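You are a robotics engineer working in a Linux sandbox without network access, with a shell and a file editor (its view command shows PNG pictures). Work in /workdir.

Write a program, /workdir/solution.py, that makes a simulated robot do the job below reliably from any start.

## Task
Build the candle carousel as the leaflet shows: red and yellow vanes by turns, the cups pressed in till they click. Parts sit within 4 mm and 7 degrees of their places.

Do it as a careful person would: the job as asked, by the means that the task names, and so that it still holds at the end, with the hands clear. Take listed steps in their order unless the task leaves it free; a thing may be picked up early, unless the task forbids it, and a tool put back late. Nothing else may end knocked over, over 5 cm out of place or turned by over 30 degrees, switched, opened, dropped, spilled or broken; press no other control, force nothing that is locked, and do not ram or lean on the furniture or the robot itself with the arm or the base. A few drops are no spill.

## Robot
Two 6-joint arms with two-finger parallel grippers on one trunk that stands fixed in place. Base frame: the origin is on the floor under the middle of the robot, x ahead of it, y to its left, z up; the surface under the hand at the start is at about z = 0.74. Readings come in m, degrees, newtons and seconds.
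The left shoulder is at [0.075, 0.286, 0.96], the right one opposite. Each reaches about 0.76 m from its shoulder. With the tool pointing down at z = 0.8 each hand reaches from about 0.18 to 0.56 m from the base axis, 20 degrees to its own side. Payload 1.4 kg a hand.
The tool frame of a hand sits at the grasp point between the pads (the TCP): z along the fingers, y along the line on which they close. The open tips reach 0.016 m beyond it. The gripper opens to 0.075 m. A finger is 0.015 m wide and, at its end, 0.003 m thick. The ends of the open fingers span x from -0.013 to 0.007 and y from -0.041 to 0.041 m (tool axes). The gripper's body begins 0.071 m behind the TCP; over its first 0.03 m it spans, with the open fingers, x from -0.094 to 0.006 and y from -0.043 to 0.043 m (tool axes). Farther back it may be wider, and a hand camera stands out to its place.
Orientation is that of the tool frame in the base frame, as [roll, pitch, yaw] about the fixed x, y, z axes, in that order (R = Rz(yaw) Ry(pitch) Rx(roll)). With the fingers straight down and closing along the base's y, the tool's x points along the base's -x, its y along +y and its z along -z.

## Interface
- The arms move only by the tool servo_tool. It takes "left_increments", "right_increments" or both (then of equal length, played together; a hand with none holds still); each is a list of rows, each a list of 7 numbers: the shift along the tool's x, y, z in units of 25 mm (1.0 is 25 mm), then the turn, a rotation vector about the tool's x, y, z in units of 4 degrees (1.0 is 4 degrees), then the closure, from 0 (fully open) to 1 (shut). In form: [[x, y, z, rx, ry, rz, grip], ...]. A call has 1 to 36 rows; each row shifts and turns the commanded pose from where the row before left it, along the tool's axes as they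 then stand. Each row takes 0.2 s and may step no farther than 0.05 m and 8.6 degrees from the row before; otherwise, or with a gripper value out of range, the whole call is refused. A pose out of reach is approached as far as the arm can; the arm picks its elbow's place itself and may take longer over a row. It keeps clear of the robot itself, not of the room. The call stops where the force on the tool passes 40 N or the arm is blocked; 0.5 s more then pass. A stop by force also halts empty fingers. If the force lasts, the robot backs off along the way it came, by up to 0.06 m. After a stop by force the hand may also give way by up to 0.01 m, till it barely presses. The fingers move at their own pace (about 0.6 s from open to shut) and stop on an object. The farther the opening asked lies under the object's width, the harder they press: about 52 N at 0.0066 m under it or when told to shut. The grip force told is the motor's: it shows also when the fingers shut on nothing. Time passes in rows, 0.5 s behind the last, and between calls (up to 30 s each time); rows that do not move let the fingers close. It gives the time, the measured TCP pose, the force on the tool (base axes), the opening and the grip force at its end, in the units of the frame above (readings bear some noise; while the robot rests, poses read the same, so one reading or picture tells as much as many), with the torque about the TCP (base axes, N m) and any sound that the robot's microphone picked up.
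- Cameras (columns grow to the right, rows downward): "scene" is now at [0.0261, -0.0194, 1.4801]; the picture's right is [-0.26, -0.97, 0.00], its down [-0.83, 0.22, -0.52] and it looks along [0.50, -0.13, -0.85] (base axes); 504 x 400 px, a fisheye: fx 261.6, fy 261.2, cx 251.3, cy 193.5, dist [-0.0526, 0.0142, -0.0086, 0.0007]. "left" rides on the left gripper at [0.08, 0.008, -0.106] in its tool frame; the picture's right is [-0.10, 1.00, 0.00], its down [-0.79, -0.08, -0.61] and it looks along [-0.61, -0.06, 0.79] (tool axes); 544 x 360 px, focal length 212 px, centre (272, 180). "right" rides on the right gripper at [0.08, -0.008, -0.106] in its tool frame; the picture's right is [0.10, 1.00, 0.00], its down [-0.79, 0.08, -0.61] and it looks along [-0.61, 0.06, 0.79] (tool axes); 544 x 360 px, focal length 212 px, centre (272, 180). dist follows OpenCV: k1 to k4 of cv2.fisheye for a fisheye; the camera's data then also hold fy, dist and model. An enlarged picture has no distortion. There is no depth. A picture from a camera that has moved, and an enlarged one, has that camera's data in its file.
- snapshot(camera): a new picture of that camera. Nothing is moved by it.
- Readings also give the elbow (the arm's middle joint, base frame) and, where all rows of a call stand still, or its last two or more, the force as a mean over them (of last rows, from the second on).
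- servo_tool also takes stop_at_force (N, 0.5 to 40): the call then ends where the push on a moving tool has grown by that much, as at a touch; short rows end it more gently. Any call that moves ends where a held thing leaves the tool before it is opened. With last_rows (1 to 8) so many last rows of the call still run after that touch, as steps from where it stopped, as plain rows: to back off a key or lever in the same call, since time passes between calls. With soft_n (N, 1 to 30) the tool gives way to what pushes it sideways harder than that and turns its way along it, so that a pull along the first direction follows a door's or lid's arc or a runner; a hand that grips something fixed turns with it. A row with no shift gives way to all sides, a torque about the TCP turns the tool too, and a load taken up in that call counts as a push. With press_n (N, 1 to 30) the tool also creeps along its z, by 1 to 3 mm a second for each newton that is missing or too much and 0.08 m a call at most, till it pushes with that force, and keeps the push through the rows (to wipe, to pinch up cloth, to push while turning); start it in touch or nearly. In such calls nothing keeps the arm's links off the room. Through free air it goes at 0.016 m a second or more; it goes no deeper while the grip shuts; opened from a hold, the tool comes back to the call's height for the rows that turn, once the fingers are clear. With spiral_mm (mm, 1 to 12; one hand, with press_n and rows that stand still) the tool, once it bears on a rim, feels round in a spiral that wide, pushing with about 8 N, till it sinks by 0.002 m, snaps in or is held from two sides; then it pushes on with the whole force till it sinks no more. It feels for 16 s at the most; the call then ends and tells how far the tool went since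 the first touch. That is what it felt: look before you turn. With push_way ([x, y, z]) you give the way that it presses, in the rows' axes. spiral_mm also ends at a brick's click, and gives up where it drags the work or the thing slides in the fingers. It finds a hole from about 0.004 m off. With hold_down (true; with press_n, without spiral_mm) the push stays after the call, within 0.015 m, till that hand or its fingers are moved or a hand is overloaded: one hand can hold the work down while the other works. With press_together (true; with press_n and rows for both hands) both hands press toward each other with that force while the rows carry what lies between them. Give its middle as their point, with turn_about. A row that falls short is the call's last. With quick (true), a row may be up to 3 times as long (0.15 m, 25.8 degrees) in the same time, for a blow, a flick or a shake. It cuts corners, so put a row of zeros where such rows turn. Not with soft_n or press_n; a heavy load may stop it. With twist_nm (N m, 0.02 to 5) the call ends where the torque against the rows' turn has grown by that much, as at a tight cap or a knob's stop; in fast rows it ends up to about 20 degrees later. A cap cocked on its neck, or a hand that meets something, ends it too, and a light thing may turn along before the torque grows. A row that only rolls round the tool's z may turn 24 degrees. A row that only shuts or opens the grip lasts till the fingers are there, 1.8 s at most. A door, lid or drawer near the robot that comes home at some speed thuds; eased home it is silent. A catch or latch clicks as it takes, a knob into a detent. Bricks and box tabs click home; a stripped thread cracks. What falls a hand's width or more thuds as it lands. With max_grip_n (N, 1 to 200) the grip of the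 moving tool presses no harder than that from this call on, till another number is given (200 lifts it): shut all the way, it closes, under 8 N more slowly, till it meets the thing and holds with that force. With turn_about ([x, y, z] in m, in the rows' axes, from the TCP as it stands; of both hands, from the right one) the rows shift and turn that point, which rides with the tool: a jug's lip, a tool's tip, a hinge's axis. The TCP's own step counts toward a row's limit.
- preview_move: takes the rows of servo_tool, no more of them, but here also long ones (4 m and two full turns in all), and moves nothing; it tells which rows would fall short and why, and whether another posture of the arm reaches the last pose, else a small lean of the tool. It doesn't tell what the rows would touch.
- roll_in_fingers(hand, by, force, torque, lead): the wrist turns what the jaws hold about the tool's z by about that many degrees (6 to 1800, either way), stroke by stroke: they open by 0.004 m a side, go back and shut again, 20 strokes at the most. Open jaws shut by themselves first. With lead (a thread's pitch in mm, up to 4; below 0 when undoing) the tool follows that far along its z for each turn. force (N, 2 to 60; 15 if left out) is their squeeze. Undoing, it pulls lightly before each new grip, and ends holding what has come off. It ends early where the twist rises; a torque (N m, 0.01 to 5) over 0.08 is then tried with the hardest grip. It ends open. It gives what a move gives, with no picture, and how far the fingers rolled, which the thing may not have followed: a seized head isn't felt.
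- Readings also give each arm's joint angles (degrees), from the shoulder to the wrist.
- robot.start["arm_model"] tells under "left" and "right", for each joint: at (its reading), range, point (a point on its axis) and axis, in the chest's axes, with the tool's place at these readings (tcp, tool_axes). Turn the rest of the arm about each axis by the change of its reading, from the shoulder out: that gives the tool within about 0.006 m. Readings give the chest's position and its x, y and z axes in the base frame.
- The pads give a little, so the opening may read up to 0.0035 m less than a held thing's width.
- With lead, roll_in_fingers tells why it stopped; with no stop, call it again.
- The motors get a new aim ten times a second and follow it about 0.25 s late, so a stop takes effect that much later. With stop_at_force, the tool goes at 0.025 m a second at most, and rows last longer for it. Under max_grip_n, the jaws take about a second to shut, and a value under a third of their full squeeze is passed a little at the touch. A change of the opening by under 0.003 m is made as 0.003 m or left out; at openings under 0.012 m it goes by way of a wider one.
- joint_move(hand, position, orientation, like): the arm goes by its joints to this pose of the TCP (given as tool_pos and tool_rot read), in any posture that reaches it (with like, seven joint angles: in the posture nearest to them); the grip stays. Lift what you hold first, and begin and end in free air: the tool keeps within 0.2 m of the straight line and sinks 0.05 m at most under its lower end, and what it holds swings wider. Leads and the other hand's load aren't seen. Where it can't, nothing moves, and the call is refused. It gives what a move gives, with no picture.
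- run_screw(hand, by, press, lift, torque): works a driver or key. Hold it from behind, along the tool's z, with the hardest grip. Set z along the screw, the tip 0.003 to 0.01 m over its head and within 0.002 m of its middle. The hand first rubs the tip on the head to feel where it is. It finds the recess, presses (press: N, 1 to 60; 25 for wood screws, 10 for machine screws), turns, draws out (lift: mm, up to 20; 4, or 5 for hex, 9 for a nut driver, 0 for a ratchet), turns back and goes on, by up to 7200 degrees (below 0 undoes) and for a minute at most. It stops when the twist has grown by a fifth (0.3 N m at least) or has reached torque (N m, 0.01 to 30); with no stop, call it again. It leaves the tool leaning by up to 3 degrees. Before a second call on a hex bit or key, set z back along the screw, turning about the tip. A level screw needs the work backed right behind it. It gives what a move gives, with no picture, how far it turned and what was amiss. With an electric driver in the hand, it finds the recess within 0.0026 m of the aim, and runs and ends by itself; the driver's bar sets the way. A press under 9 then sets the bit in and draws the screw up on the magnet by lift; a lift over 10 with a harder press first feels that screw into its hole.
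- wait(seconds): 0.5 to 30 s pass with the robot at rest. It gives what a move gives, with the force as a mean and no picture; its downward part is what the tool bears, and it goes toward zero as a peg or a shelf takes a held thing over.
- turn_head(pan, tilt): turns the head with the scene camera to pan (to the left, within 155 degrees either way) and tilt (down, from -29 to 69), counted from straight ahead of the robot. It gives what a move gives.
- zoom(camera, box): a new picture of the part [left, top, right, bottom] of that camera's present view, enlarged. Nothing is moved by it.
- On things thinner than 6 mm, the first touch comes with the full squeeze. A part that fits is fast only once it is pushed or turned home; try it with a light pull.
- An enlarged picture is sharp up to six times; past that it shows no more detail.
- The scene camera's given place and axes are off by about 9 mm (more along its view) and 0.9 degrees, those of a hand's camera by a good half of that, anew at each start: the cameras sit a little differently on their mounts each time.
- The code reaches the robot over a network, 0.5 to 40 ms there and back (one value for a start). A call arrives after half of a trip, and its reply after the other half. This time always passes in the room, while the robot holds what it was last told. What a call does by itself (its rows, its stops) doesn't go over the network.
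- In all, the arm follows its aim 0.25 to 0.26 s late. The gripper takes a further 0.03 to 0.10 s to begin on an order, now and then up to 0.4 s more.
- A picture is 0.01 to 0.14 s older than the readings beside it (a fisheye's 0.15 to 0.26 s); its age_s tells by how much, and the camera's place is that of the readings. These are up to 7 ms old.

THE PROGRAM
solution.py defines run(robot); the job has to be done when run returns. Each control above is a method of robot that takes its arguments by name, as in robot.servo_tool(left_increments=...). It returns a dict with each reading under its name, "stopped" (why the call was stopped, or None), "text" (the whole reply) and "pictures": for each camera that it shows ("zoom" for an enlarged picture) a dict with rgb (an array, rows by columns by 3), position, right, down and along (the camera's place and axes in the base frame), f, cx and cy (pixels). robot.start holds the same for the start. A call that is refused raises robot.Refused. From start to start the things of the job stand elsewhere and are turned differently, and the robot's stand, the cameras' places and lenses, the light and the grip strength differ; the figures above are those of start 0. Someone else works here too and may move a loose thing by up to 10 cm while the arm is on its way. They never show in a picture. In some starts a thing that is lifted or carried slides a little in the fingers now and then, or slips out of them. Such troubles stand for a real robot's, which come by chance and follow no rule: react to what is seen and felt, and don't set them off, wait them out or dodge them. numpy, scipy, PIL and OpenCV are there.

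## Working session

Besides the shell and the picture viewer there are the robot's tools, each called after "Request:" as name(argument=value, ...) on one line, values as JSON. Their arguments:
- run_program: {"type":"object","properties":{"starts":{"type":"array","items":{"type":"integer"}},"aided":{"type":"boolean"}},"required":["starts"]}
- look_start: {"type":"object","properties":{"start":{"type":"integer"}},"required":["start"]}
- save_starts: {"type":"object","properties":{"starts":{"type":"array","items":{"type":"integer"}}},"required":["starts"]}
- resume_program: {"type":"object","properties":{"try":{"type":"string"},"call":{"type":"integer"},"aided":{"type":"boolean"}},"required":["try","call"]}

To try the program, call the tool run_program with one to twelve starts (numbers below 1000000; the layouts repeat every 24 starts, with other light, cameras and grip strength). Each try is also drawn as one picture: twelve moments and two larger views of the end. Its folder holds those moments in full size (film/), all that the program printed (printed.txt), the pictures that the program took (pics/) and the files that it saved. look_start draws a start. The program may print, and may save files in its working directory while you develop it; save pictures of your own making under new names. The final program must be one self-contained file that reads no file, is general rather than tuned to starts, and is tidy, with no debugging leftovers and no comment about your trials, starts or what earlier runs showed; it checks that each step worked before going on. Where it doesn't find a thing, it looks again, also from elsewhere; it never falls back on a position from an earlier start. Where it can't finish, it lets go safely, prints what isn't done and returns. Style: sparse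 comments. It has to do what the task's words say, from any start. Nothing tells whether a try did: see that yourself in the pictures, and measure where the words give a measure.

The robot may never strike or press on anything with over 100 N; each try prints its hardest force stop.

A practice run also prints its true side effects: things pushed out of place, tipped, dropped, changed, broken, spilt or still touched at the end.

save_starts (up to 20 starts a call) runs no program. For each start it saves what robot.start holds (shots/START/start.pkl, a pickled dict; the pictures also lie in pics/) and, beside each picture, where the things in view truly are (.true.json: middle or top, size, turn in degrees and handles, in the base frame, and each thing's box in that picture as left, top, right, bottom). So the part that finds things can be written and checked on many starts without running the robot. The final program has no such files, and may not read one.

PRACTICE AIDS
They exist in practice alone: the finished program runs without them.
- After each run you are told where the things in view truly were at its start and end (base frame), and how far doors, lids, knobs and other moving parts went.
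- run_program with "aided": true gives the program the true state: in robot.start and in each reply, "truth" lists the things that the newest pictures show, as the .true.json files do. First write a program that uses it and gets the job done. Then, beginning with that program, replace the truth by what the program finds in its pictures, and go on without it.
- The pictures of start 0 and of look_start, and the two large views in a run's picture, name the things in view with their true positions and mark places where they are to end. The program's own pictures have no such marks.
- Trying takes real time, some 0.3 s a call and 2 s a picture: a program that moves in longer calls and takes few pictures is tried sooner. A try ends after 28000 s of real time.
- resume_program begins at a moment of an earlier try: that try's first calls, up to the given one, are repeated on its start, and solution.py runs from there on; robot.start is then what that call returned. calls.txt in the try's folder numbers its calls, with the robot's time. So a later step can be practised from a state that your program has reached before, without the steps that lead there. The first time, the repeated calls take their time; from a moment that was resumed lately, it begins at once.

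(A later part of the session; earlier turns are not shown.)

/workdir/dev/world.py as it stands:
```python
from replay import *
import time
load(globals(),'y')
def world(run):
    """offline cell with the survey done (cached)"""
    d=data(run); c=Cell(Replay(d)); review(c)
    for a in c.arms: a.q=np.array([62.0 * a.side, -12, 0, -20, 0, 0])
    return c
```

```bash
cd /workdir; cat src/k_moves.py src/l_job.py; cat runs/043_start77/printed.txt
```

```text
# ---------------------------------------------------------------- taking, handing over, fitting

@contextlib.contextmanager
def attempt(*stances):
    """Remembers stances at which there was trouble, so that others are tried next."""
    try:
        yield
    except Trouble:
        for stance in stances:
            stance.arm.failures.append(stance.tool)
        raise


def go(cell, arm, T):
    """Takes the hand to the pose, with the other one out of the way."""
    cell.park(cell.other(arm))
    arm.travel(arm.model.joints_for(T))


def come_to(arm, tool):
    """From BACK before the pose, puts the open fingers round the part."""
    arm.reach(tool @ shift(z=-0.042), (2, 1.5, 4), tool[:3, :3], 3)
    arm.glide(tool, 0.016)
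    arm.reach(tool, (1.2, 1.2, 1.5), tool[:3, :3], 4)
    note("at grasp", gap(tool, arm.pose()) * MD)  #D


def close_on(stance, thing):
    arm = stance.arm
    arm.set_opening(0, max_grip_n=45 if thing.name == "cup" else 25)
    arm.width = stance.width
    note("closed", thing.name, arm.opening / MM, stance.width / MM)  #D
    if not arm.holding():
        raise Trouble(f"the fingers missed the {thing.name}")
    arm.load, arm.hold = thing, stance.hold
    thing.state, thing.parent, thing.socket, thing.holder = "held", None, None, None


def let_go(arm, opening):
    arm.load = None
    arm.set_opening(opening)
    arm.glide(arm.pose() @ shift(z=-BACK), 0.02)


def has_moved(thing, planned):
    moved = gap(thing.pose @ frame(thing.shape.centre), planned @ frame(thing.shape.centre))
    return np.linalg.norm(moved[:3]) > 0.012 or np.linalg.norm(moved[3:]) > np.radians(8)


def draw_out(arm):
    """Lifts the load out of its board with a light pull, rocking it so that its peg doesn't bind; tells whether it came."""
    start, peg = arm.pose(), frame(apply(arm.load.pose, [0, 0, 7 * MM]))
    risen, rock = 0.0, 1.5
    while risen < 0.018:
        if rock > 7:
            return False
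        rocks = [turn((np.cos(a), np.sin(a), 0.6 * np.cos(2 * a)), rock) for a in np.radians(np.arange(0, 720, 40))] + [np.eye(4)]
        poses = [shift(z=risen + z) @ peg @ R @ inv(peg) @ start for z, R in zip(np.linspace(0.002, 0.009, len(rocks)), rocks)]
        q = arm.model.joints_for(np.array([arm.pose()] + poses))
        q = q[np.isfinite(q).all(1)] + arm.q - q[0]
        if arm.follow([q[i:i + 2] for i in range(len(q) - 1)], np.zeros(3)):
            return False
        gain = arm.pose()[2, 3] - start[2, 3] - risen
        risen, rock = risen + gain, rock + (gain < 0.004)
        note("drawn", risen / MM, rock, arm.force)  #D
    arm.glide(shift(z=0.03) @ start, 0.012)
    arm.cell.call("wait", seconds=0.5)
    note("bears", arm.force)  #D
    return arm.force[2] > -3.0


def take(cell, stance):
    arm, thing = stance.arm, stance.target
    arm.asked, planned = stance.opening, thing.pose
    go(cell, arm, stance.tool @ shift(z=-BACK))
    look_closer(cell, arm, thing)
    if thing.kind.family != "vane":
        thing.pose = frame(thing.pose[:3, 3], swing(planned[:3, 2], thing.pose[:3, 2]) @ planned[:3, :3])
    for socket in free_sockets(cell, thing.kind):
        if thing.name != "cup" and (np.abs(socket.misfit(thing)) < (5, 3.5, 10)).all():
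            return socket.receive(thing)
    if has_moved(thing, planned):
        return
    come_to(arm, thing.pose @ inv(planned) @ stance.tool)
    tool, sag, board = arm.pose(), arm.sag.copy(), thing.holder
    close_on(stance, thing)
    if not board:
        arm.glide(shift(z=0.03) @ arm.pose(), 0.012)
    elif not draw_out(arm):
        arm.sag = sag
        for height in (0.008, 0.0):
            arm.follow([arm.leg(shift(z=height) @ tool, np.zeros(3))], np.zeros(3))
        cell.forget(thing)
        let_go(arm, stance.opening)
        raise Trouble(f"the {thing.name} sticks in its board")
    look_at_load(cell, arm)


def hand_over(cell, giving, taking):
    giver, taker, thing = giving.arm, taking.arm, giving.arm.load
    go(cell, giver, giving.tool)
    taker.asked = taking.opening
    taker.travel(taker.model.joints_for(thing.pose @ inv(taking.hold) @ shift(z=-BACK)))
    if observe(cell, [taker, giver], {thing: spread(2.5, 3)}, whole_of(thing))[0] < 0.35:
        raise Trouble(f"the {thing.name} isn't where it should be in the fingers")
    come_to(taker, thing.pose @ inv(taking.hold))
    close_on(taking, thing)
    let_go(giver, giving.opening)
    cell.park(giver)
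    look_at_load(cell, taker)


def lay_down(cell, stance):
    arm, thing = stance.arm, stance.arm.load

    def over_table(height):
        return shift(z=height) @ out_of_table(thing.shape, stance.tool @ arm.hold) @ stance.tool

    go(cell, arm, over_table(0.03))
    look_at_load(cell, arm)
    arm.glide(over_table(0.004), 0.015)
    arm.step(over_table(-0.001), force=np.zeros(3))
    thing.state, thing.look = "loose", None
    let_go(arm, stance.opening)
    cell.forget(thing)
    review(cell)


def push_round(arm, tool, stroke, play):
    come_to(arm, tool)
    way = np.linspace(0, stroke.degrees + play, int(abs(stroke.degrees + play) / 6) + 2)
    stops = [arm.pose()] + [stroke.arc(tool, a) for a in way[1:]]
    why = arm.follow([arm.leg(b, TIP, a) for a, b in zip(stops, stops[1:])])
    stroke.thing.pose = stroke.turn(stroke.degrees) @ stroke.thing.pose
    arm.cell.settle([stroke.thing])
    if why or arm.push() > 8:
        raise Trouble(f"the {stroke.thing.name} doesn't turn")
    arm.step(stroke.arc(tool, stroke.degrees))
    arm.glide(arm.pose() @ shift(z=-BACK))


def crank(cell, family, degrees):
    """Pushes the carousel round, as far toward that as one stroke goes."""
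    for most in (80, 60, 40, 30):
        stance = best_crank(cell, family, np.clip(degrees, -most, most))
        if stance:
            break
    else:
        raise Trouble("the carousel can't be turned")
    note("CRANK", degrees, stance.target[0].degrees, stance.target[1], stance.arm.hand, stance.cost, stance.tool[:3, 3], angle(stance.tool[:3, 2], -UP))  #D
    cell.strokes += 1
    with attempt(stance):
        stance.arm.asked = 0.0
        go(cell, stance.arm, stance.tool @ shift(z=-BACK))
        push_round(stance.arm, stance.tool, *stance.target)
    review(cell)


def slew(cell, stance):
    """Pushes one end of a lying vane round."""
    arm, (stroke, play) = stance.arm, stance.target
    thing, planned = stroke.thing, stroke.thing.pose
    arm.asked = 0.03
    go(cell, arm, stance.tool @ shift(z=-BACK))
    look_closer(cell, arm, thing)
    if has_moved(thing, planned):
        return
    moved = frame(thing.middle() - apply(planned, thing.shape.centre))
    arm.asked, stroke.axis = 0.0, apply(moved, stroke.axis)
    cell.misses[stroke.way] += 1
    try:
        push_round(arm, moved @ stance.tool, stroke, play)
    finally:
        cell.forget(thing)
    review(cell)
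    if any(np.linalg.norm(gap(t.pose, planned)[:3]) < 0.025 and angle(t.pose[:3, 0], planned[:3, 0]) < 25
           for t in cell.named(thing.name, "loose")):
        raise Trouble(f"the {thing.name} doesn't turn")
    cell.misses[stroke.way] -= 1


def above(arm, socket, height):
    """The tool pose at which the load is so high above its seat."""
    seat, part = socket.pose() @ shift(z=height), arm.load.pose
    if arm.load.kind.family != "vane":
        seat = frame(seat[:3, 3], swing(part[:3, 2], seat[:3, 2]) @ part[:3, :3])
    return seat @ inv(arm.hold)


def sight_socket(cell, arm, lookout, socket, looseness=1.0, height=1.5):
    """Finds the load and its socket anew; a socket that the load has lifted since the last look belongs where it stood."""
    thing, parent, stood = arm.load, socket.parent, socket.parent.pose
    focus = np.vstack([whole_of(thing), apply(socket.pose(), box_around([0, 0, socket.depth], [0.05, 0.05, 0.02]))])
    scores = observe(cell, [arm, lookout], {parent: standing(parent, height), thing: in_fingers(arm, looseness)}, focus)
    if looseness < 1 and parent.pose[2, 3] > stood[2, 3] + 0.004:
        note("LIFTED", gap(parent.pose, stood) * MD)  #D
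        parent.pose = stood
        cell.settle([parent])
    note("misfit", *socket.misfit(thing))  #D
    if min(scores) < 0.3:
        raise Trouble(f"the {(thing if scores[0] > scores[1] else parent).name} doesn't show where it should")


def line_up(arm, socket, gap_mm, tolerance):
    """Brings the load's foot so far over the socket's rim; a foot that has dipped in already isn't drawn out again."""
    seated = arm.model.joints_for(above(arm, socket, 0))
    if arm.model.room(seated) < 1 or arm.clearance(seated, arm.width, mate=False)[0] < -MM:
        raise Trouble(f"the {arm.load.name} can't be fitted as it is held")
    for _ in range(6):
        beside, high, _ = socket.misfit(arm.load)
        if (high < socket.depth / MM - 2.5 and beside < 5) or arm.reach(
                above(arm, socket, socket.depth + gap_mm * MM), (tolerance, tolerance, 1.5), tries=1, point=arm.hold[:3, 3]):
            break
    note("over", _, *socket.misfit(arm.load))  #D


def enter(arm, socket):
    """Lowers the load's foot past the rim; if it stays on the rim, rubs it round lightly. Tells whether it went in."""
    foot, rim = arm.hold[:3, 3], socket.depth / MM

    def inside():
        return socket.misfit(arm.load)[1] < rim - 3.5

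    for sunk in (2, 5, 7):
        if not inside() and socket.misfit(arm.load)[1] > rim - sunk:
            arm.step(above(arm, socket, (rim - sunk) * MM), foot, np.zeros(3))
            note("enter", *socket.misfit(arm.load), "F", arm.force)  #D
    for radius in (0.9, 1.8):
        if not inside():
            middle = above(arm, socket, (socket.misfit(arm.load)[1] - 0.5) * MM)
            stops = [arm.pose()] + [shift(*xy) @ middle for xy in circle(0, 0, radius * MM, 5)[[0, 2, 4, 1, 3]]] + [middle]
            arm.follow([arm.leg(b, foot, a) for a, b in zip(stops, stops[1:])], -2 * UP)
            note("rubbed", *socket.misfit(arm.load), "F", arm.force)  #D
    return inside()


def lower(arm, socket):
    for left in np.arange(0, socket.misfit(arm.load)[1] - 1, 20)[::-1]:
        arm.step(above(arm, socket, left * MM), arm.hold[:3, 3], np.zeros(3), 14)
    note("down", *socket.misfit(arm.load), "F", arm.force)  #D


def press_in(cell, arm, socket):
    """Pushes a cup harder and harder till it clicks; each push is eased off again within its call."""
    lower(arm, socket)
    rest, clicks, push = arm.q + arm.sag, cell.clicks, arm.give(-UP)
    for force in (15, 20, 25, 30, 35):
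        why = arm.play([rest + newtons * push for newtons in (force, force, force, 7)], 0.016)
        note("bear", force, *socket.misfit(arm.load), "F", arm.force)  #D
        if cell.clicks > clicks or (why and "blocked" not in why):
            break
    arm.play([rest], 0.025)
    arm.ease()
    note("rest", *socket.misfit(arm.load), "F", arm.force)  #D
    if cell.clicks == clicks and socket.misfit(arm.load)[1] < 5:
        raise Trouble("the cup doesn't click")
    return cell.clicks > clicks


def slide_home(cell, arm, lookout, socket):
    """Lowers the load to its seat and sees that it hasn't slid in the fingers instead; tells whether it is home."""
    for _ in range(3):
        lower(arm, socket)
        rest = arm.q + arm.sag
        for force in (3, 6, 10):
            why = arm.play([rest + arm.give(-force * UP)], 0.012)
            note("bear", force, *socket.misfit(arm.load), "F", arm.force)  #D
            if why or socket.misfit(arm.load)[1] < 1:
                break
        arm.ease()
        sight_socket(cell, arm, lookout, socket, 0.6, 0.15)
        beside, high, _ = socket.misfit(arm.load)
        if not 3.3 < high < socket.depth / MM - 3.5:
            return high < 3.5 and beside < 8
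    return high < 4.5


def fit(cell, stance):
    arm, socket, thing = stance.arm, stance.target, stance.arm.load
    go(cell, arm, shift(z=socket.depth + HOVER) @ stance.tool)
    line_up(arm, socket, 14, 2)
    lookout = post_lookout(cell, arm, socket.rim(), [thing, socket.parent])
    sight_socket(cell, arm, lookout, socket)
    for aside in (0, 0, 1.6, -1.6, 3, -3):
        aimed = Socket(socket.parent, socket.seat @ shift(y=aside * MM), socket.depth)
        line_up(arm, aimed, 6, 1.2)
        sight_socket(cell, arm, lookout, aimed, 0.5, 0.8)
        line_up(arm, aimed, 2, 0.6)
        if enter(arm, aimed) and (press_in(cell, arm, aimed) if thing.name == "cup" else slide_home(cell, arm, lookout, aimed)):
            break
        arm.ease()
        arm.glide(shift(z=socket.depth + 0.007 - socket.misfit(thing)[1] * MM) @ arm.pose(), 0.012)
    else:
        raise Trouble(f"the {thing.name} doesn't go into its place")
    socket.receive(thing)
    cell.strokes = 0
    let_go(arm, stance.opening)


# ---------------------------------------------------------------- the job

PATIENCE, AWKWARD = 20, 2.1


class Impasse(Trouble):
    """A trouble that trying again is unlikely to mend."""


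# Besides a step that fails, a fit or a plan may find no answer.
FAULTS = (Trouble, ValueError, IndexError)


def advance(cell, kind):
    """Does the next thing toward fitting a part of that kind."""
    if not cell.named(kind.name, "held"):
        if not free_sockets(cell, kind):
            raise Impasse(f"there is no place for the {kind.name}")
        if not cell.named(kind.name, "loose"):
            look_around(cell, kind)
    for thing in cell.named(kind.name, "loose"):
        thing.pose = out_of_table(thing.shape, thing.pose) @ thing.pose
    things = cell.named(kind.name, "held") or cell.named(kind.name, "loose")
    if not things:
        raise Impasse(f"no {kind.name} is to be seen")
    route = best_route(cell, things, free_sockets(cell, kind))
    if kind.family == "vane" and (not route.start or route.start.cost > AWKWARD):
        for thing in things:
            stance = thing.state == "loose" and not thing.holder and best_slew(cell, thing)
            if stance:
                note("SLEW", thing.middle(), heading(thing.pose[:, 0]), stance.arm.hand, stance.cost, stance.target[0].degrees, stance.target[1], route.start and route.start.cost)  #D
                with attempt(stance):
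                    return slew(cell, stance)
    if not route.start:
        for arm in cell.arms:
            if arm.load:
                return lay_down(cell, low_stop(cell, arm))
        raise Impasse(f"there is no way to bring the {kind.name} to its place")
    start, end = route.start, route.end or route.stop  #D
    note("ROUTE", kind.name, route.cost, things[0].state, start.arm.hand, start.cost, inv(start.hold)[:3, 3] / MM, "meet" if route.meeting else "stop" if route.stop else "", end.arm.hand, end.cost, end.crank, "lean", angle(start.tool[:3, 2], -UP), angle(end.tool[:3, 2], -UP))  #D
    if route.end and route.end.crank:
        crank(cell, kind.family, route.end.crank)
    elif things[0].state == "loose":
        with attempt(route.start):
            take(cell, route.start)
    elif route.meeting:
        with attempt(*route.meeting):
            hand_over(cell, *route.meeting)
    elif route.stop:
        with attempt(route.stop):
            lay_down(cell, route.stop)
    else:
        with attempt(route.end):
            fit(cell, route.end)
        review(cell)


def give_up_load(cell, arm):
    """Opens the fingers on a load that can't be made out; if they still hold something, low over a free spot."""
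    if arm.holding():
        with contextlib.suppress(*FAULTS):
            go(cell, arm, shift(z=0.02) @ low_stop(cell, arm).tool)
    cell.forget(arm.load)
    arm.load = None
    arm.set_opening(arm.opening + SPARES[1])


def recover(cell):
    """Backs the hands off, finds out what they still hold, and looks at the table afresh."""
    for arm in sorted(cell.arms, key=lambda arm: arm.load is not None):
        with contextlib.suppress(*FAULTS):
            if arm.load and not arm.holding():
                cell.forget(arm.load)
                arm.load = None
            if not arm.load and arm.asked < arm.opening - 0.001:
                arm.set_opening(arm.opening + SPARES[1])
            arm.retreat()
        if arm.load:
            try:
                look_at_load(cell, arm)
            except Trouble:
                give_up_load(cell, arm)
    review(cell)


def undone(cell):
    kinds = KINDS.values()
    kinds = [kind for kind in kinds if kind.family not in SKIP]  #D
    return [kind for kind in kinds if len(cell.named(kind.name, "set")) < kind.count]


def empty_hands(cell):
    """Lays down whatever is still held."""
    for arm in cell.arms:
        for _ in range(2):
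            with contextlib.suppress(*FAULTS):
                arm.retreat()
                if arm.load:
                    lay_down(cell, best_route(cell, [arm.load], []).stop or low_stop(cell, arm))


def persist(step, cell):
    for chances_left in (2, 1, 0):
        try:
            return step(cell)
        except FAULTS as trouble:
            print(trouble)
            note("TROUBLE again", trouble)  #D
            if not chances_left:
                raise Trouble("giving up") from trouble


def build(cell):
    """Fits the parts in the leaflet's order; a kind that makes no headway for long is left out."""
    effort = collections.Counter()
    while True:
        tasks = {kind: (kind, len(cell.named(kind.name, "set"))) for kind in KINDS.values()}
        kinds = [t.kind for t in cell.named("", "held")] or [k for k in undone(cell) if effort[tasks[k]] < PATIENCE]
        if not kinds or effort[tasks[kinds[0]]] > PATIENCE:
            return
        task = tasks[kinds[0]]
        effort[task] += 1
        try:
            checkpoint(cell)  #D
            if effort[task] > PATIENCE:
                empty_hands(cell)
            else:
                advance(cell, kinds[0])
        except FAULTS as trouble:
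            print(trouble)
            note("TROUBLE", trouble if isinstance(trouble, Trouble) else __import__("traceback").format_exc())  #D
            if isinstance(trouble, Impasse):
                effort[task] = min(effort[task] + 4, PATIENCE)
            persist(recover, cell)


def finish(cell):
    empty_hands(cell)
    for arm in cell.arms:
        with contextlib.suppress(*FAULTS):
            cell.park(arm)


def get_ready(cell):
    review(cell)
    for arm in cell.arms:
        calibrate(cell, arm)


def run(robot):
    cell = Cell(robot)
    try:
        persist(get_ready, cell)
        build(cell)
    except (Trouble, robot.Refused) as trouble:
        print(trouble)
    finish(cell)
    missing = [f"{kind.count - len(cell.named(kind.name, 'set'))} x {kind.name}" for kind in undone(cell)]
    print("Not fitted: " + ", ".join(missing) if missing else "The carousel is built.")
the cup isn't where it was
there is no way to bring the red vane to its place
there is no way to bring the red vane to its place
there is no way to bring the red vane to its place
there is no way to bring the red vane to its place
Not fitted: 1 x red vane
```

```bash
cd /workdir; cat dev/show.py; cat dev/t_var2.py; cat dev/t_hard.py; cat dev/rec.py; cat dev/x_main.py; ls dev | head -100
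```

```text
import sys,glob
sys.path.insert(0,'/workdir/dev')
from mont import mont
run=glob.glob('/workdir/runs/%s*'%sys.argv[1])[0]; cols=int(sys.argv[2]); sc=float(sys.argv[3])
fs=[f for n in sys.argv[4:] for f in sorted(glob.glob('%s/o%04d_%s.jpg'%(run,int(n.split('_')[0]),n.split('_')[1] if '_' in n else '*')))]
mont(fs,'/tmp/m.png',cols,sc)
from world import *
import world as W,glob
for o in pickle.load(open('/tmp/allobs.pkl','rb')):
    if min(o[3])<0.5:
        f=glob.glob('/workdir/runs/%s/k%04d_observe.pkl'%(o[0],o[1]))[0]
        cell,viewers,known,focus,pics=kept(f)
        if cell.head: cell.head.load=None
        for v,p in zip(viewers,pics): v.picture=lambda focus,p=p:p
        got=[]; W.note=lambda *a,**k: got.append(a); t=time.process_time()
        s=observe(cell,viewers,known,focus); a=got[-1]
        if a[3]>12 or min(s)<.33: print(o[0],o[1],o[3],o[4:6],'->',fmt(s),a[3],a[4],*[fmt(x) for x in a[7:]],'%.0f s'%(time.process_time()-t),flush=True)
import re,glob
out=[]
for f in sorted(glob.glob('/workdir/runs/042_*/log.txt')):
    for l in open(f):
        m=re.match(r"(\d+) \S+ observe \[(.*?)\] \[(.*?)\] (\d+) (-?\d+) \[(.*?)\]",l)
        if m:
            s=[float(x) for x in m[3].split()]; marks=[float(x) for x in m[6].split()]
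            out.append((f.split('/')[3],int(m[1]),m[2],s,int(m[4]),int(m[5]),marks))
print(len(out))
hard=[o for o in out if min(o[3])<0.45]
print(len(hard))
for o in hard: print(*o)
import pickle; pickle.dump(out,open('/tmp/allobs.pkl','wb'))
import pickle, time, os, copy
np.set_printoptions(precision=1,suppress=True,linewidth=190,floatmode='fixed')
MD=np.array([1000]*3+[57.3]*3)
T0=time.time(); LOG=[]; SHOTS=[]; TAP=[]
def fmt(x):
    if isinstance(x,(float,np.floating)): return '%.2f'%x
    if isinstance(x,np.ndarray): return '['+' '.join(('%.2f' if np.abs(x).max()<1.001 else '%.1f')%v for v in x.ravel())+']'
    return str(x)
def note(*a,shot=None):
    t=TAP[0] if TAP else None
    s='%s %s '%(t.n if t else '', '%.0f/%.0f'%(t.last['time_s'],time.time()-T0) if t else '')+' '.join(fmt(x) for x in a)
    if shot and t:
        for k,p in enumerate({id(x.picture):x.picture for x in shot}.values()):
            im=np.clip(p.rgb,0,255).astype(np.uint8)
            for x in shot:
                if x.picture is p and len(x.points):
                    x.pull(1.0); u=x.picture.project(apply(x.relative(),x.points))
                    for v,q in zip(u,x.support): cv2.circle(im,tuple(np.round(v*16).astype(int).tolist()),10,(0,255,0) if q>0.3 else (0,80,255),-1,cv2.LINE_AA,4)
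            if p.size[0]>p.size[1]*1.4: im=im[::-1,::-1]
            cv2.imwrite('o%04d_%d.jpg'%(t.n,k),im[...,::-1])
    if t: open('log.txt','a').write(s+'\n')
    else: print(s)
class Tap:
    """records replies"""
    def __init__(s,robot,keep=False): s.r=robot; s.start=robot.start; s.Refused=robot.Refused; s.P=[]; s.L=[]; s.truth=robot.start.get('truth'); s.last=robot.start; s.n=0; s.keep=keep; TAP[:]=[s]
    def __getattr__(s,name):
        def f(**kw):
            r=getattr(s.r,name)(**kw); s.n+=1
            if r.get('truth'): s.truth=r['truth']
            if 'left_tool_pos' in r: s.last=r
            st={k:v for k,v in s.last.items() if k not in('pictures','arm_model','truth')}
            if s.keep:
                for c,p in (r.get('pictures') or {}).items(): s.P.append((kw.get('camera',c),p,st,r.get('truth')))
            s.L.append((name,kw,st,r.get('text'),s.n,r.get('truth')))
            odd=[l for l in (r.get('text') or '').split('\n') if l and not l.startswith(('time_s','left_','right_','chest','head pan','left joints allow','right joints allow','stops so far'))]
            if odd and name not in('zoom','snapshot'): note('TEXT',name,' | '.join(odd))
            return r
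        return f
    def save(s,**more): pickle.dump(dict(P=s.P,L=s.L,start=s.start,**more),open('data.pkl','wb'))
def shapes(): return [BASE,LEAFLET]+list(BOARDS)+[k.shape for k in KINDS.values()]
class _P(pickle.Pickler):
    def persistent_id(s,o):
        if isinstance(o,Tap): return ('tap',)
        if isinstance(o,Kind): return ('kind',o.name)
        if isinstance(o,Shape):
            k=[i for i,x in enumerate(shapes()) if x is o]
            return ('shape',k[0]) if k else ('none',)
        if isinstance(o,Sight): return ('none',)
        if isinstance(o,type) and globals().get(o.__name__) is o and o.__name__!='Rotation': return ('class',o.__name__)
class _U(pickle.Unpickler):
    def persistent_load(s,p): return {'tap':lambda:TAP[0] if TAP else None,'kind':lambda:KINDS[p[1]],'shape':lambda:shapes()[p[1]],'none':lambda:None,'class':lambda:globals()[p[1]]}[p[0]]()
def checkpoint(cell,label=""):
    if not TAP: return
    cell.call("wait",seconds=.5); cell.reply={k:v for k,v in cell.reply.items() if k!="pictures"}
    n=TAP[0].n; _P(open('ck%04d.pkl'%n,'wb')).dump((n,cell)); note('CHECKPOINT',n,label)
def restore(path):
    n,cell=_U(open(path,'rb')).load()
    if TAP: TAP[0].n=n
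    return cell
def resumed(robot):
    """the checkpoint whose time and readings match robot.start"""
    import glob,json
    if robot.start.get('time_s',0)<1: return None
    for f in open('/workdir/dev/resume.txt').read().split():
        f=glob.glob('/workdir/runs/%s*/ck%04d.pkl'%(f.split(':')[0],int(f.split(':')[1])))[0]; c=restore(f)
        if all(np.abs(np.array(c.reply[h+'_tool_pos'])-robot.start[h+'_tool_pos']).max()<.001 for h in HANDS) and abs(c.reply['time_s']-robot.start['time_s'])<35: return c
    raise Exception('no checkpoint')
def true_of(name,near):
    t=min([x for x in TAP[0].truth or [] if name.split()[-1] in x['name']],key=lambda x:np.linalg.norm(np.array(x['centre'])-near),default=None)
    return t and (t['centre'],t['tilt'],t['yaw'],t['foot_top_z'])
def keep(what,*things):
    if not TAP: return
    saved=[(p,p.rgb) for t in things for p in (t if isinstance(t,list) else [t]) if isinstance(p,Picture)]; c=things[0]; rep=c.reply; c.reply={k:v for k,v in rep.items() if k!='pictures'}
    for p,rgb in saved: p.rgb=rgb.astype(np.float16)
    _P(open('k%04d_%s.pkl'%(TAP[0].n,what),'wb')).dump(things); c.reply=rep
    for p,rgb in saved: p.rgb=rgb
def kept(path):
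    things=_U(open(path,'rb')).load()
    for t in things:
        for p in (t if isinstance(t,list) else [t]):
            if isinstance(p,Picture): p.rgb=p.rgb.astype(np.float32)
    return things
SKIP=()
def run(robot):
    global SKIP
    robot=Tap(robot); c=resumed(robot); t0=time.process_time()
    SKIP=open('/workdir/dev/skip.txt').read().split()
    try:
        try:
            if not c:
                c=Cell(robot); persist(get_ready,c)
            build(c)
        except Trouble as e: print('GAVE UP',e); note('TROUBLE final',e)
        finish(c)
        print({k:len(c.named(k,'set')) for k in KINDS},'cpu %d'%(time.process_time()-t0))
    finally: robot.save()
a_.py
basic.py
build.py
calib.py
campose.pkl
close.py
e1.py
e2.py
e_tmp.py
ed.py
fake.py
fit_base.py
fit_boards.py
fit_close.py
fit_finger.py
fit_finger2.py
fit_k.py
fit_kin.py
fit_lathes.py
fit_vane.py
fit_vane0.py
fit_vane2.py
hdr.py
kin.py
lg.sh
mont.py
par.txt
picrobot.py
plot.py
rec.py
replay.py
resume.txt
show.py
skip.txt
solution_043.py
src_023
src_026
src_028
src_031
src_038
src_042
src_043
stats.py
steps.txt
t1.py
t_bad.py
t_block.py
t_cal.py
t_cal2.py
t_cal3.py
t_cal4.py
t_cal5.py
t_calls.py
t_ck.py
t_col.py
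t_dbg.py
t_edge.py
t_edge2.py
t_fake.py
t_far.py
t_farv.py
t_fetch.py
t_fetch2.py
t_find.py
t_fits.py
t_fs.py
t_hard.py
t_hub.py
t_lag.py
t_lag2.py
t_lag3.py
t_lead.py
t_lift.py
t_lint.py
t_list.py
t_look.py
t_map.py
t_obs.py
t_obs2.py
t_path.py
t_plan.py
t_q3.py
t_reach.py
t_rest.py
t_review.py
t_route.py
t_sag.py
t_seq.py
t_slew.py
t_slew2.py
t_slew3.py
t_stat.py
t_take.py
t_takes.py
t_tint.py
t_var.py
t_var2.py
t_why.py
tools.py
vane_par.pkl
```

```bash
cd /workdir; cat src/c_fit.py; sed -n 1,200p src/e_world.py
```

```text
# ---------------------------------------------------------------- fitting shapes to pictures

class Picture:
    """A picture without distortion; an enlarged one is turned against its camera, whose given pose is `whole`."""

    def __init__(self, data, gains=(1, 1, 1), whole=None):
        self.rgb = cv2.GaussianBlur(np.asarray(data["rgb"], np.float32), (0, 0), 0.8) * np.float32(gains)
        self.f, self.centre = data["f"], np.array([data["cx"], data["cy"]]) - 0.5
        self.size = np.array(self.rgb.shape[1::-1])
        self.told = camera_pose(data)
        self.turned = np.eye(4) if whole is None else frame(R=whole[:3, :3].T @ self.told[:3, :3])

    def project(self, P):
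        return P[..., :2] / np.maximum(P[..., 2:], 1e-3) * self.f + self.centre

    def holds(self, u, margin=3):
        return ((u > margin) & (u < self.size - 1 - margin)).all(-1)

    def sample(self, u, image=None):
        u = np.float32(u)
        return cv2.remap(self.rgb if image is None else image, u[..., 0], u[..., 1], cv2.INTER_LINEAR,
                         borderMode=cv2.BORDER_REPLICATE)


def lens_of(data):
    return {**data, "rgb": None, "size": np.array(data["rgb"].shape[1::-1], float)}


def camera_pose(data):
    axes = np.array([data["right"], data["down"], data["along"]], float).T
    return frame(data["position"], Rotation.from_matrix(axes).as_matrix())


class Guess:
    """A pose being estimated, with what was known of it before; without that it is fixed."""

    def __init__(self, pose, known=None, favour=0.0, holder=None):
        self.pose, self.prior, self.known = pose.copy(), pose.copy(), known
        self.favour, self.holder = favour, holder
        self.covariance = np.zeros((6, 6))


class Sight:
    """One shape, at `seat` on the body, in one picture; `screens` are the things that may hide it."""

    def __init__(self, picture, camera, shape, body, screens=(), count=220, seat=np.eye(4)):
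        self.picture, self.camera, self.shape, self.body = picture, camera, shape, body
        self.screens, self.count, self.seat = screens, count, seat
        self.points = np.zeros((0, 3))
        self.score = self.gain = 0.0

    def lens(self):
        return self.camera.pose @ self.picture.turned

    def relative(self):
        return inv(self.lens()) @ self.body.pose @ self.seat

    def trace(self):
        """Spreads points over the edges that the camera should see."""
        pic, T = self.picture, self.relative()
        eye = inv(T)[:3, 3]
        ends, outward, solid = [], [], []
        for i, s in enumerate(self.shape.drawn):
            keep, out = s.seen_edges(eye)
            ends.append(s.vertices[s.edges[keep]])
            outward.append(out)
            solid.append(np.full(len(keep), i))
        ends, outward, solid = (np.concatenate(x) for x in (ends, outward, solid))
        seen = apply(T, ends)
        u = pic.project(seen)
        step = u[:, 1] - u[:, 0]
        usable = (seen[..., 2] > 0.02).all(1) & (u.max(1) > 0).all(1) & (u.min(1) < pic.size).all(1)
        length = np.linalg.norm(step, axis=1) * usable
        weight = length * np.array([3.0 if s.paint == "hole" else 1.0 for s in self.shape.drawn])[solid]
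        total = np.cumsum(weight)
        self.spacing = max(2.0, total[-1] / self.count)
        at = np.arange(self.spacing / 2, total[-1], self.spacing)
        k = np.searchsorted(total, at)
        t = (1 - (total[k] - at) / weight[k])[:, None]
        P = ends[k, 0] * (1 - t) + ends[k, 1] * t
        keep = pic.holds(pic.project(apply(T, P)))
        keep[keep] = ~self.shape.blocks(eye, P[keep])
        self.unscreened = int(keep.sum())
        world = apply(self.body.pose @ self.seat, P)
        for screen in self.screens:
            if keep.any():
                back = inv(screen.pose)
                keep[keep] = ~screen.shape.blocks(apply(back, self.camera.pose[:3, 3]), apply(back, world[keep]),
                                                  2 * MM, -0.4 * MM)
        k = k[keep]
        self.points, self.solid = P[keep], solid[k]
        self.rough = np.array([s.rough for s in self.shape.drawn])[self.solid]
        normal = unit(step[k][:, ::-1] * [1, -1])
        self.pixels = pic.project(apply(T, self.points))
        side = ((pic.project(apply(T, self.points + 1e-4 * outward[k])) - self.pixels) * normal).sum(1)
        self.normal = normal * np.where(side < 0, -1, 1)[:, None]
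        self.rim = np.abs(outward[k]).sum(1) > 0

    def strength(self, reach):
        """How much each place along each point's normal looks like that point's edge."""
        steps = np.arange(-reach - 3, reach + 4)
        line = self.pixels[:, None] + self.normal[:, None] * steps[:, None]
        aside = 1.5 * self.normal[:, None, ::-1] * [1, -1]
        colour = (self.picture.sample(line - aside) + self.picture.sample(line) + self.picture.sample(line + aside)) / 3
        slope = (colour[:, 4:-2] - colour[:, 2:-4]) / 2
        grey = slope.mean(-1)
        size = np.sqrt(grey ** 2 + 2 * ((slope - grey[..., None]) ** 2).sum(-1))
        inner, outer = colour[:, :-6], colour[:, 6:]
        contrast = size / (1.5 + 0.012 * (inner + outer).mean(-1))
        trust = np.ones_like(size)
        for i in np.unique(self.solid):
            m = self.solid == i
            trust[m] = plausible(self.shape.drawn[i].paint, inner[m], outer[m], self.rim[m, None])
        return size, trust * contrast ** 2 / (1 + contrast ** 2)

    def match(self, reach):
        self.trace()
        if not len(self.points):
            return
        size, quality = self.strength(reach)
        a, b, c = size[:, :-2], size[:, 1:-1], size[:, 2:]
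        quality = quality[:, 1:-1] * ((b >= a) & (b > c)) * (0.6 + 0.4 * b / (size.max(1, keepdims=True) + 1e-6))
        offset = np.arange(1 - reach, reach) + 0.5 * (a - c) / np.minimum(a - 2 * b + c, -1e-6)
        best = np.argsort(-quality, axis=1)[:, :4]
        self.quality = np.take_along_axis(quality, best, 1)
        self.offset = np.take_along_axis(offset, best, 1) * (self.quality > 0)

    def doubtful(self):
        """Whether enough is in view to tell that the shape, or the holes in it, don't fit."""
        if len(self.points) <= 20:
            return False
        holes = self.support[self.solid >= len(self.shape.solids)]
        return self.score < 0.4 or len(holes) > 10 and holes.mean() < 0.3

    def pull(self, sigma):
        """Residuals in pixels, their weights, and how they change with a nudge of the body or the camera."""
        X = apply(self.relative(), self.points)
        miss = self.offset - ((self.picture.project(X) - self.pixels) * self.normal).sum(1)[:, None]
        scale = self.picture.f / X[:, 2]
        rough = ((self.rough + 0.1 * MM) * scale)[:, None]
        like = self.quality * np.exp(-0.5 * miss ** 2 / (sigma ** 2 + rough ** 2))
        total = like.sum(1) + 1e-9
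        self.support = (self.quality * np.exp(-0.5 * miss ** 2 / (1.4 ** 2 + rough ** 2))).max(1)
        self.score = float(self.support.mean())
        self.gain = (self.score + self.body.favour - 0.35) * len(X) * self.spacing
        grad = np.c_[self.normal, -(self.normal * X[:, :2]).sum(1) / X[:, 2]] * scale[:, None]
        grad = grad @ self.lens()[:3, :3].T
        lever = apply(self.seat, self.points) @ self.body.pose[:3, :3].T
        sight = X @ self.lens()[:3, :3].T
        noise = 0.6 ** 2 + (self.rough * scale) ** 2 + (0.25 * sigma) ** 2
        weight = total / (total + 0.15) / noise * min(1.0, 50 / len(X), self.spacing / 8)
        return (like * miss).sum(1) / total, weight, np.c_[grad, cross(lever, grad)], -np.c_[grad, cross(sight, grad)]


def adjust(sights, reaches=(12, 6, 4)):
    """Moves the free poses until the shapes' edges lie on the pictures' edges."""
    free = list({id(g): g for s in sights for g in (s.camera, s.body) if g.known is not None}.values())
    slot = {id(g): slice(6 * i, 6 * i + 6) for i, g in enumerate(free)}
    for reach in reaches:
        for s in sights:
            s.match(reach)
            s.score = s.gain = 0.0
        for sigma in np.maximum(1.0, reach * np.array([0.5, 0.35, 0.25, 0.2])):
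            H, b = np.zeros((6 * len(free),) * 2), np.zeros(6 * len(free))
            for g in free:
                H[slot[id(g)], slot[id(g)]] += g.known
                b[slot[id(g)]] += g.known @ gap(g.prior, g.pose)
            for s in sights:
                if len(s.points):
                    residual, weight, by_body, by_camera = s.pull(sigma)
                    J = np.zeros((len(residual), len(b)))
                    for g, part in ((s.body, by_body), (s.camera, by_camera)):
                        if g.known is not None:
                            J[:, slot[id(g)]] += part
                    H += J.T @ (J * weight[:, None])
                    b += J.T @ (residual * weight)
            covariance = np.linalg.inv(H)
            step = covariance @ b
            for g in free:
                g.pose = nudge(g.pose, step[slot[id(g)]])
                g.covariance = covariance[slot[id(g)], slot[id(g)]]


def slide(sight, reach):
    """The shift in pixels that best lays the shape's edges on the picture, by trying all up to `reach`."""
    sight.trace()
    if len(sight.points) < 10:
        return np.zeros(2)
    pic = sight.picture
    shrink = max(1, int(np.ceil(reach / 16)))
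    small = cv2.GaussianBlur(pic.rgb, (0, 0), 0.7 * shrink)
    ticks = np.arange(-reach, reach + 1, shrink)
    shifts = np.stack(np.meshgrid(ticks, ticks), -1).reshape(-1, 2)
    m = slice(None, None, max(1, len(sight.points) // 100))
    at = sight.pixels[m, None] + shifts
    out = sight.normal[m, None] * (1 + shrink)
    inner, outer = pic.sample(at - out, small), pic.sample(at + out, small)
    contrast = np.linalg.norm(inner - outer, axis=-1) / (12 + 0.12 * (inner + outer).mean(-1))
    quality = contrast ** 2 / (1 + contrast ** 2)
    solid, rim = sight.solid[m], sight.rim[m]
    for i in np.unique(solid):
        k = solid == i
        quality[k] *= plausible(sight.shape.drawn[i].paint, inner[k], outer[k], rim[k, None])
    total = np.where(pic.holds(at), quality, 0.2).mean(0) * (1 - 0.05 * (shifts ** 2).sum(1) / reach ** 2)
    return shifts[np.argmax(total)].astype(float)


def snap_to(sight, reach, mover, level=False):
    """Moves the body or the camera by the best shift, across the line of sight or on the level."""
    du = slide(sight, reach)
    if len(sight.points):
        depth = apply(sight.relative(), sight.points)[:, 2].mean()
        d = sight.lens()[:3, :2] @ du * depth / sight.picture.f
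        ray = unit(apply(sight.body.pose @ sight.seat, sight.points.mean(0)) - sight.camera.pose[:3, 3])
        if level and ray[2] < -0.45:
            d = d - ray * d[2] / ray[2]
        mover.pose = shift(*(d if mover is sight.body else -d)) @ mover.pose


# ---------------------------------------------------------------- keeping clear

def ball_row(a, b, radius, count):
    return [(*p, radius) for p in np.linspace(a, b, count)]


def finger_balls():
    z, front, back, thick = np.array(FINGER_ROOT + FINGER).T
    balls = []
    for at, count in ((15, 4), (10, 4), (4, 5), (-3, 5), (-11, 6), (-20, 5), (-30, 4), (-42, 4), (-58, 4)):
        r = np.interp(at, z, thick) / 2
        balls += ball_row((np.interp(at, z, front) - r, r, at), (np.interp(at, z, back) + r, r, at), r, count)
    return np.array(balls) * MM


FINGER_BALLS = finger_balls()
PALM_BALLS = MM * np.array(
    [(x, y, -80, 15) for x in (-6, -31, -56, -81) for y in (-32, -11, 11, 32)] + [(-80, 0, -102, 18)]
    + ball_row((-44, 0, -105), (-44, 0, -140), 32, 2) + ball_row((-5, 0, -120), (68, 0, -119), 8, 7))
LINK_BALLS = {1: MM * np.array(ball_row((0, 0, 90), (0, 0, 264), 48, 4)),
              2: MM * np.array(ball_row((55, 0, 55), (245, 0, 60), 42, 5)),
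              3: MM * np.array(ball_row((10, 0, -35), (5, 0, -70), 40, 2)),
              4: MM * np.array(ball_row((0, 0, 0), (60, 0, 0), 38, 3))}
FAR = 0.04


def hand_balls(opening, hand):
    lens = MM * np.array([90, 8 if hand == "left" else -8, -118, 17])
    balls = np.vstack([FINGER_BALLS, FINGER_BALLS * [1, -1, 1, 1], PALM_BALLS, lens])
    moving = np.repeat([0.5, -0.5, 0], [len(FINGER_BALLS), len(FINGER_BALLS), len(PALM_BALLS) + 1])
    return balls[:, :3] + np.multiply.outer(np.multiply.outer(opening, moving), [0, 1, 0]), balls[:, 3]


def carry(T, P):
    """Points P in each of the frames T."""
    return P @ np.swapaxes(T[..., :3, :3], -1, -2) + T[..., None, :3, 3]


def clearance(centres, radii, things):
    """For each set of balls, the least distance to the table and the things, up to FAR."""
    least = np.minimum((centres[..., 2] - radii).min(-1) - TABLE_Z, FAR)
    lo, hi = centres.min((0, 1)) - radii.max() - FAR, centres.max((0, 1)) + radii.max() + FAR
    for thing in things:
        a, b = thing.bounds()
        if (a < hi).all() and (b > lo).all():
            reach = radii + FAR
            near = np.ones(centres.shape[:2], bool)
            for k in range(3):
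                near &= (centres[..., k] > a[k] - reach) & (centres[..., k] < b[k] + reach)
            i, j = np.nonzero(near)
            np.minimum.at(least, i, thing.shape.distance(apply(inv(thing.pose), centres[i, j])) - radii[j] - thing.margin)
    return least


def body_distance(P):
    """How far the points are from the robot's plate, the arms' columns and the head's pole."""
    x, y, z = P[..., 0], np.abs(P[..., 1]), P[..., 2]
    plate = np.hypot(np.maximum(x - 0.168, 0), np.maximum(z - 0.865, 0))
    column = np.hypot(x - 0.03, y - 0.3) - np.where(z < 1.04, 0.092, 0.06)
    return np.minimum(np.minimum(plate, column), np.hypot(x, y) - 0.07)


def out_of_table(shape, pose):
    """The shift that lifts a shape which would reach into the table."""
    return shift(z=max(TABLE_Z - apply(pose, shape.skin(0.004))[:, 2].min(), 0))


class Balls:
    def __init__(self, centres, radii):
        self.centres, self.radii = centres, radii

    def blocks(self, eye, P, *_):
        length = np.linalg.norm(P - eye, axis=1, keepdims=True)
        to = self.centres - eye
        along = (P - eye) / length @ to.T
        return (((to ** 2).sum(1) - along ** 2 < self.radii ** 2) & (along > 0.08) & (along < length)).any(1)


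class Thing:
    """`state` is "loose", "held", "set" (in its place) or "scenery"; `margin` is kept clear besides."""

    def __init__(self, name, shape, pose, state="loose", margin=0.0):
        self.name, self.shape, self.pose, self.state, self.margin = name, shape, pose, state, margin
        self.kind, self.holder = KINDS.get(name), None
        self.parent = self.socket = self.seat = self.look = None

    def middle(self):
        return apply(self.pose, self.shape.centre)

    def bounds(self):
        half = np.abs(self.pose[:3, :3]) @ self.shape.half + self.margin
        return self.middle() - half, self.middle() + half


class Socket:
    """A place for a part: its foot comes to lie at `seat` on the parent, `depth` below where the two first meet."""

    def __init__(self, parent, seat, depth):
        self.parent, self.seat, self.depth = parent, seat, depth

    def pose(self):
        return self.parent.pose @ self.seat

    def rim(self):
        """Points on the part and the parent around where they meet."""
        return apply(self.pose(), np.vstack([box_around([0, 0, self.depth + z], [0.005, 0.005, 0.001]) for z in (0.003, 0.01)]))

    def misfit(self, thing):
        """How far the thing is beside and above its seat in mm, and how far it is turned from it in degrees."""
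        T = inv(self.pose()) @ thing.pose
        turned = np.degrees(np.linalg.norm(log_rot(T[:3, :3]))) if thing.kind.family == "vane" else angle(T[:3, 2], UP)
        return np.hypot(*T[:2, 3]) / MM, T[2, 3] / MM, turned

    def resting(self, thing):
        """The thing's pose on the parent once it is let go; a vane droops a little."""
        if thing.kind.family == "vane":
            return self.seat @ shift(z=0.7 * MM) @ turn("y", 2.2)
        return self.seat @ turn("z", heading((inv(self.pose()) @ thing.pose)[:, 0]))

    def receive(self, thing):
        thing.state, thing.parent, thing.socket, thing.holder = "set", self.parent, self, None
        thing.seat = self.resting(thing)
        thing.pose = self.parent.pose @ thing.seat


SOCKETS = {"turntable": ("base", [shift(z=26 * MM)], 72), "pumpkin": ("turntable", around(41, 0.8, 3), 11.2),
           "cup": ("base", around(96.1, 9.3, 3), 10.7), "candle": ("cup", [shift(z=18.6 * MM)], 16),
           "hub": ("turntable", [shift(z=175.2 * MM)], 16), "vane": ("hub", around(20.6, 2.4, 6), 14.2)}


def free_sockets(cell, kind):
    """The empty places for that kind; red and yellow vanes go by turns."""
    parent_name, seats, depth = SOCKETS[kind.family]
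    sockets = []
    for parent in cell.named(parent_name):
        here = [t for t in cell.children(parent) if t.kind.family == kind.family]
        slots = [int(np.argmin([np.abs(t.socket.seat - s).max() for s in seats])) for t in here]
        for i, seat in enumerate(seats):
            by_turns = kind.family != "vane" or all((i - k) % 2 == (t.kind is not kind) for k, t in zip(slots, here))
            if parent.state in ("set", "scenery") and i not in slots and by_turns:
                sockets.append(Socket(parent, seat, depth * MM))
    return sockets


def route(start, goal, nodes, clear_between, lengths):
    """The shortest way over some of the nodes; steps are tried only when they lie on it."""
    nodes = np.vstack([start, goal, nodes])
    cost = lengths(nodes[:, None] - nodes) + 0.03
    tried = set()
    for _ in range(400):
        before = dijkstra(cost, indices=1, return_predecessors=True)[1]
        way = [0]
        while way[-1] > 1 or len(way) == 1:
            way.append(before[way[-1]])
        if way[-1] != 1:
            return None
        for a, b in zip(way, way[1:]):
            if (a, b) not in tried:
                if not clear_between(nodes[a], nodes[b]):
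                    cost[a, b] = cost[b, a] = 0
                    break
                tried.add((a, b))
        else:
            return nodes[way]
    return None
```

```bash
cd /workdir; ls runs/043_start77/pics | grep -E '^(80[0-9]|81[0-9]|82[0-9]|83[0-9]|84[0-9])_.*png' | tr '\n' ' '; cat dev/mont.py; P=runs/043_start77/pics; python3 dev/mont.py 3 0.75 $P/807_*.png $P/819_*.png $P/820_*.png $P/823_*.png $P/824_*.png $P/840_*.png
```

```text
802_zoom.png 803_zoom.png 804_zoom.png 805_zoom.png 807_zoom.png 819_zoom.png 820_zoom.png 823_zoom.png 824_zoom.png 839_zoom.png 840_zoom.png 848_zoom.png 849_zoom.png import sys
from PIL import Image, ImageDraw
def mont(files,out,cols=3,scale=1.0):
    ims=[Image.open(f).convert('RGB') for f in files]
    ims=[i.resize((int(i.width*scale),int(i.height*scale)),Image.LANCZOS) for i in ims]
    w=max(i.width for i in ims);h=max(i.height for i in ims)
    rows=(len(ims)+cols-1)//cols
    M=Image.new('RGB',(w*cols,h*rows))
    for k,(i,f) in enumerate(zip(ims,files)):
        ImageDraw.Draw(i).text((2,2),f.split('/')[-1][:-4],fill=(0,255,255))
        M.paste(i,((k%cols)*w,(k//cols)*h))
    M.save(out)
if __name__=='__main__':
    mont(sys.argv[3:],'/tmp/m.png',int(sys.argv[1]),float(sys.argv[2]))
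def montd(items,out='/tmp/m.png',cols=3,scale=1.0):
    ims=[Image.fromarray(a) for n,a in items]
    ims=[i.resize((int(i.width*scale),int(i.height*scale)),Image.LANCZOS) for i in ims]
    w=max(i.width for i in ims);h=max(i.height for i in ims)
    rows=(len(ims)+cols-1)//cols
    M=Image.new('RGB',(w*cols,h*rows))
    for k,(i,(n,a)) in enumerate(zip(ims,items)):
        ImageDraw.Draw(i).text((2,2),str(n),fill=(0,255,255))
        M.paste(i,((k%cols)*w,(k//cols)*h))
    M.save(out)
```

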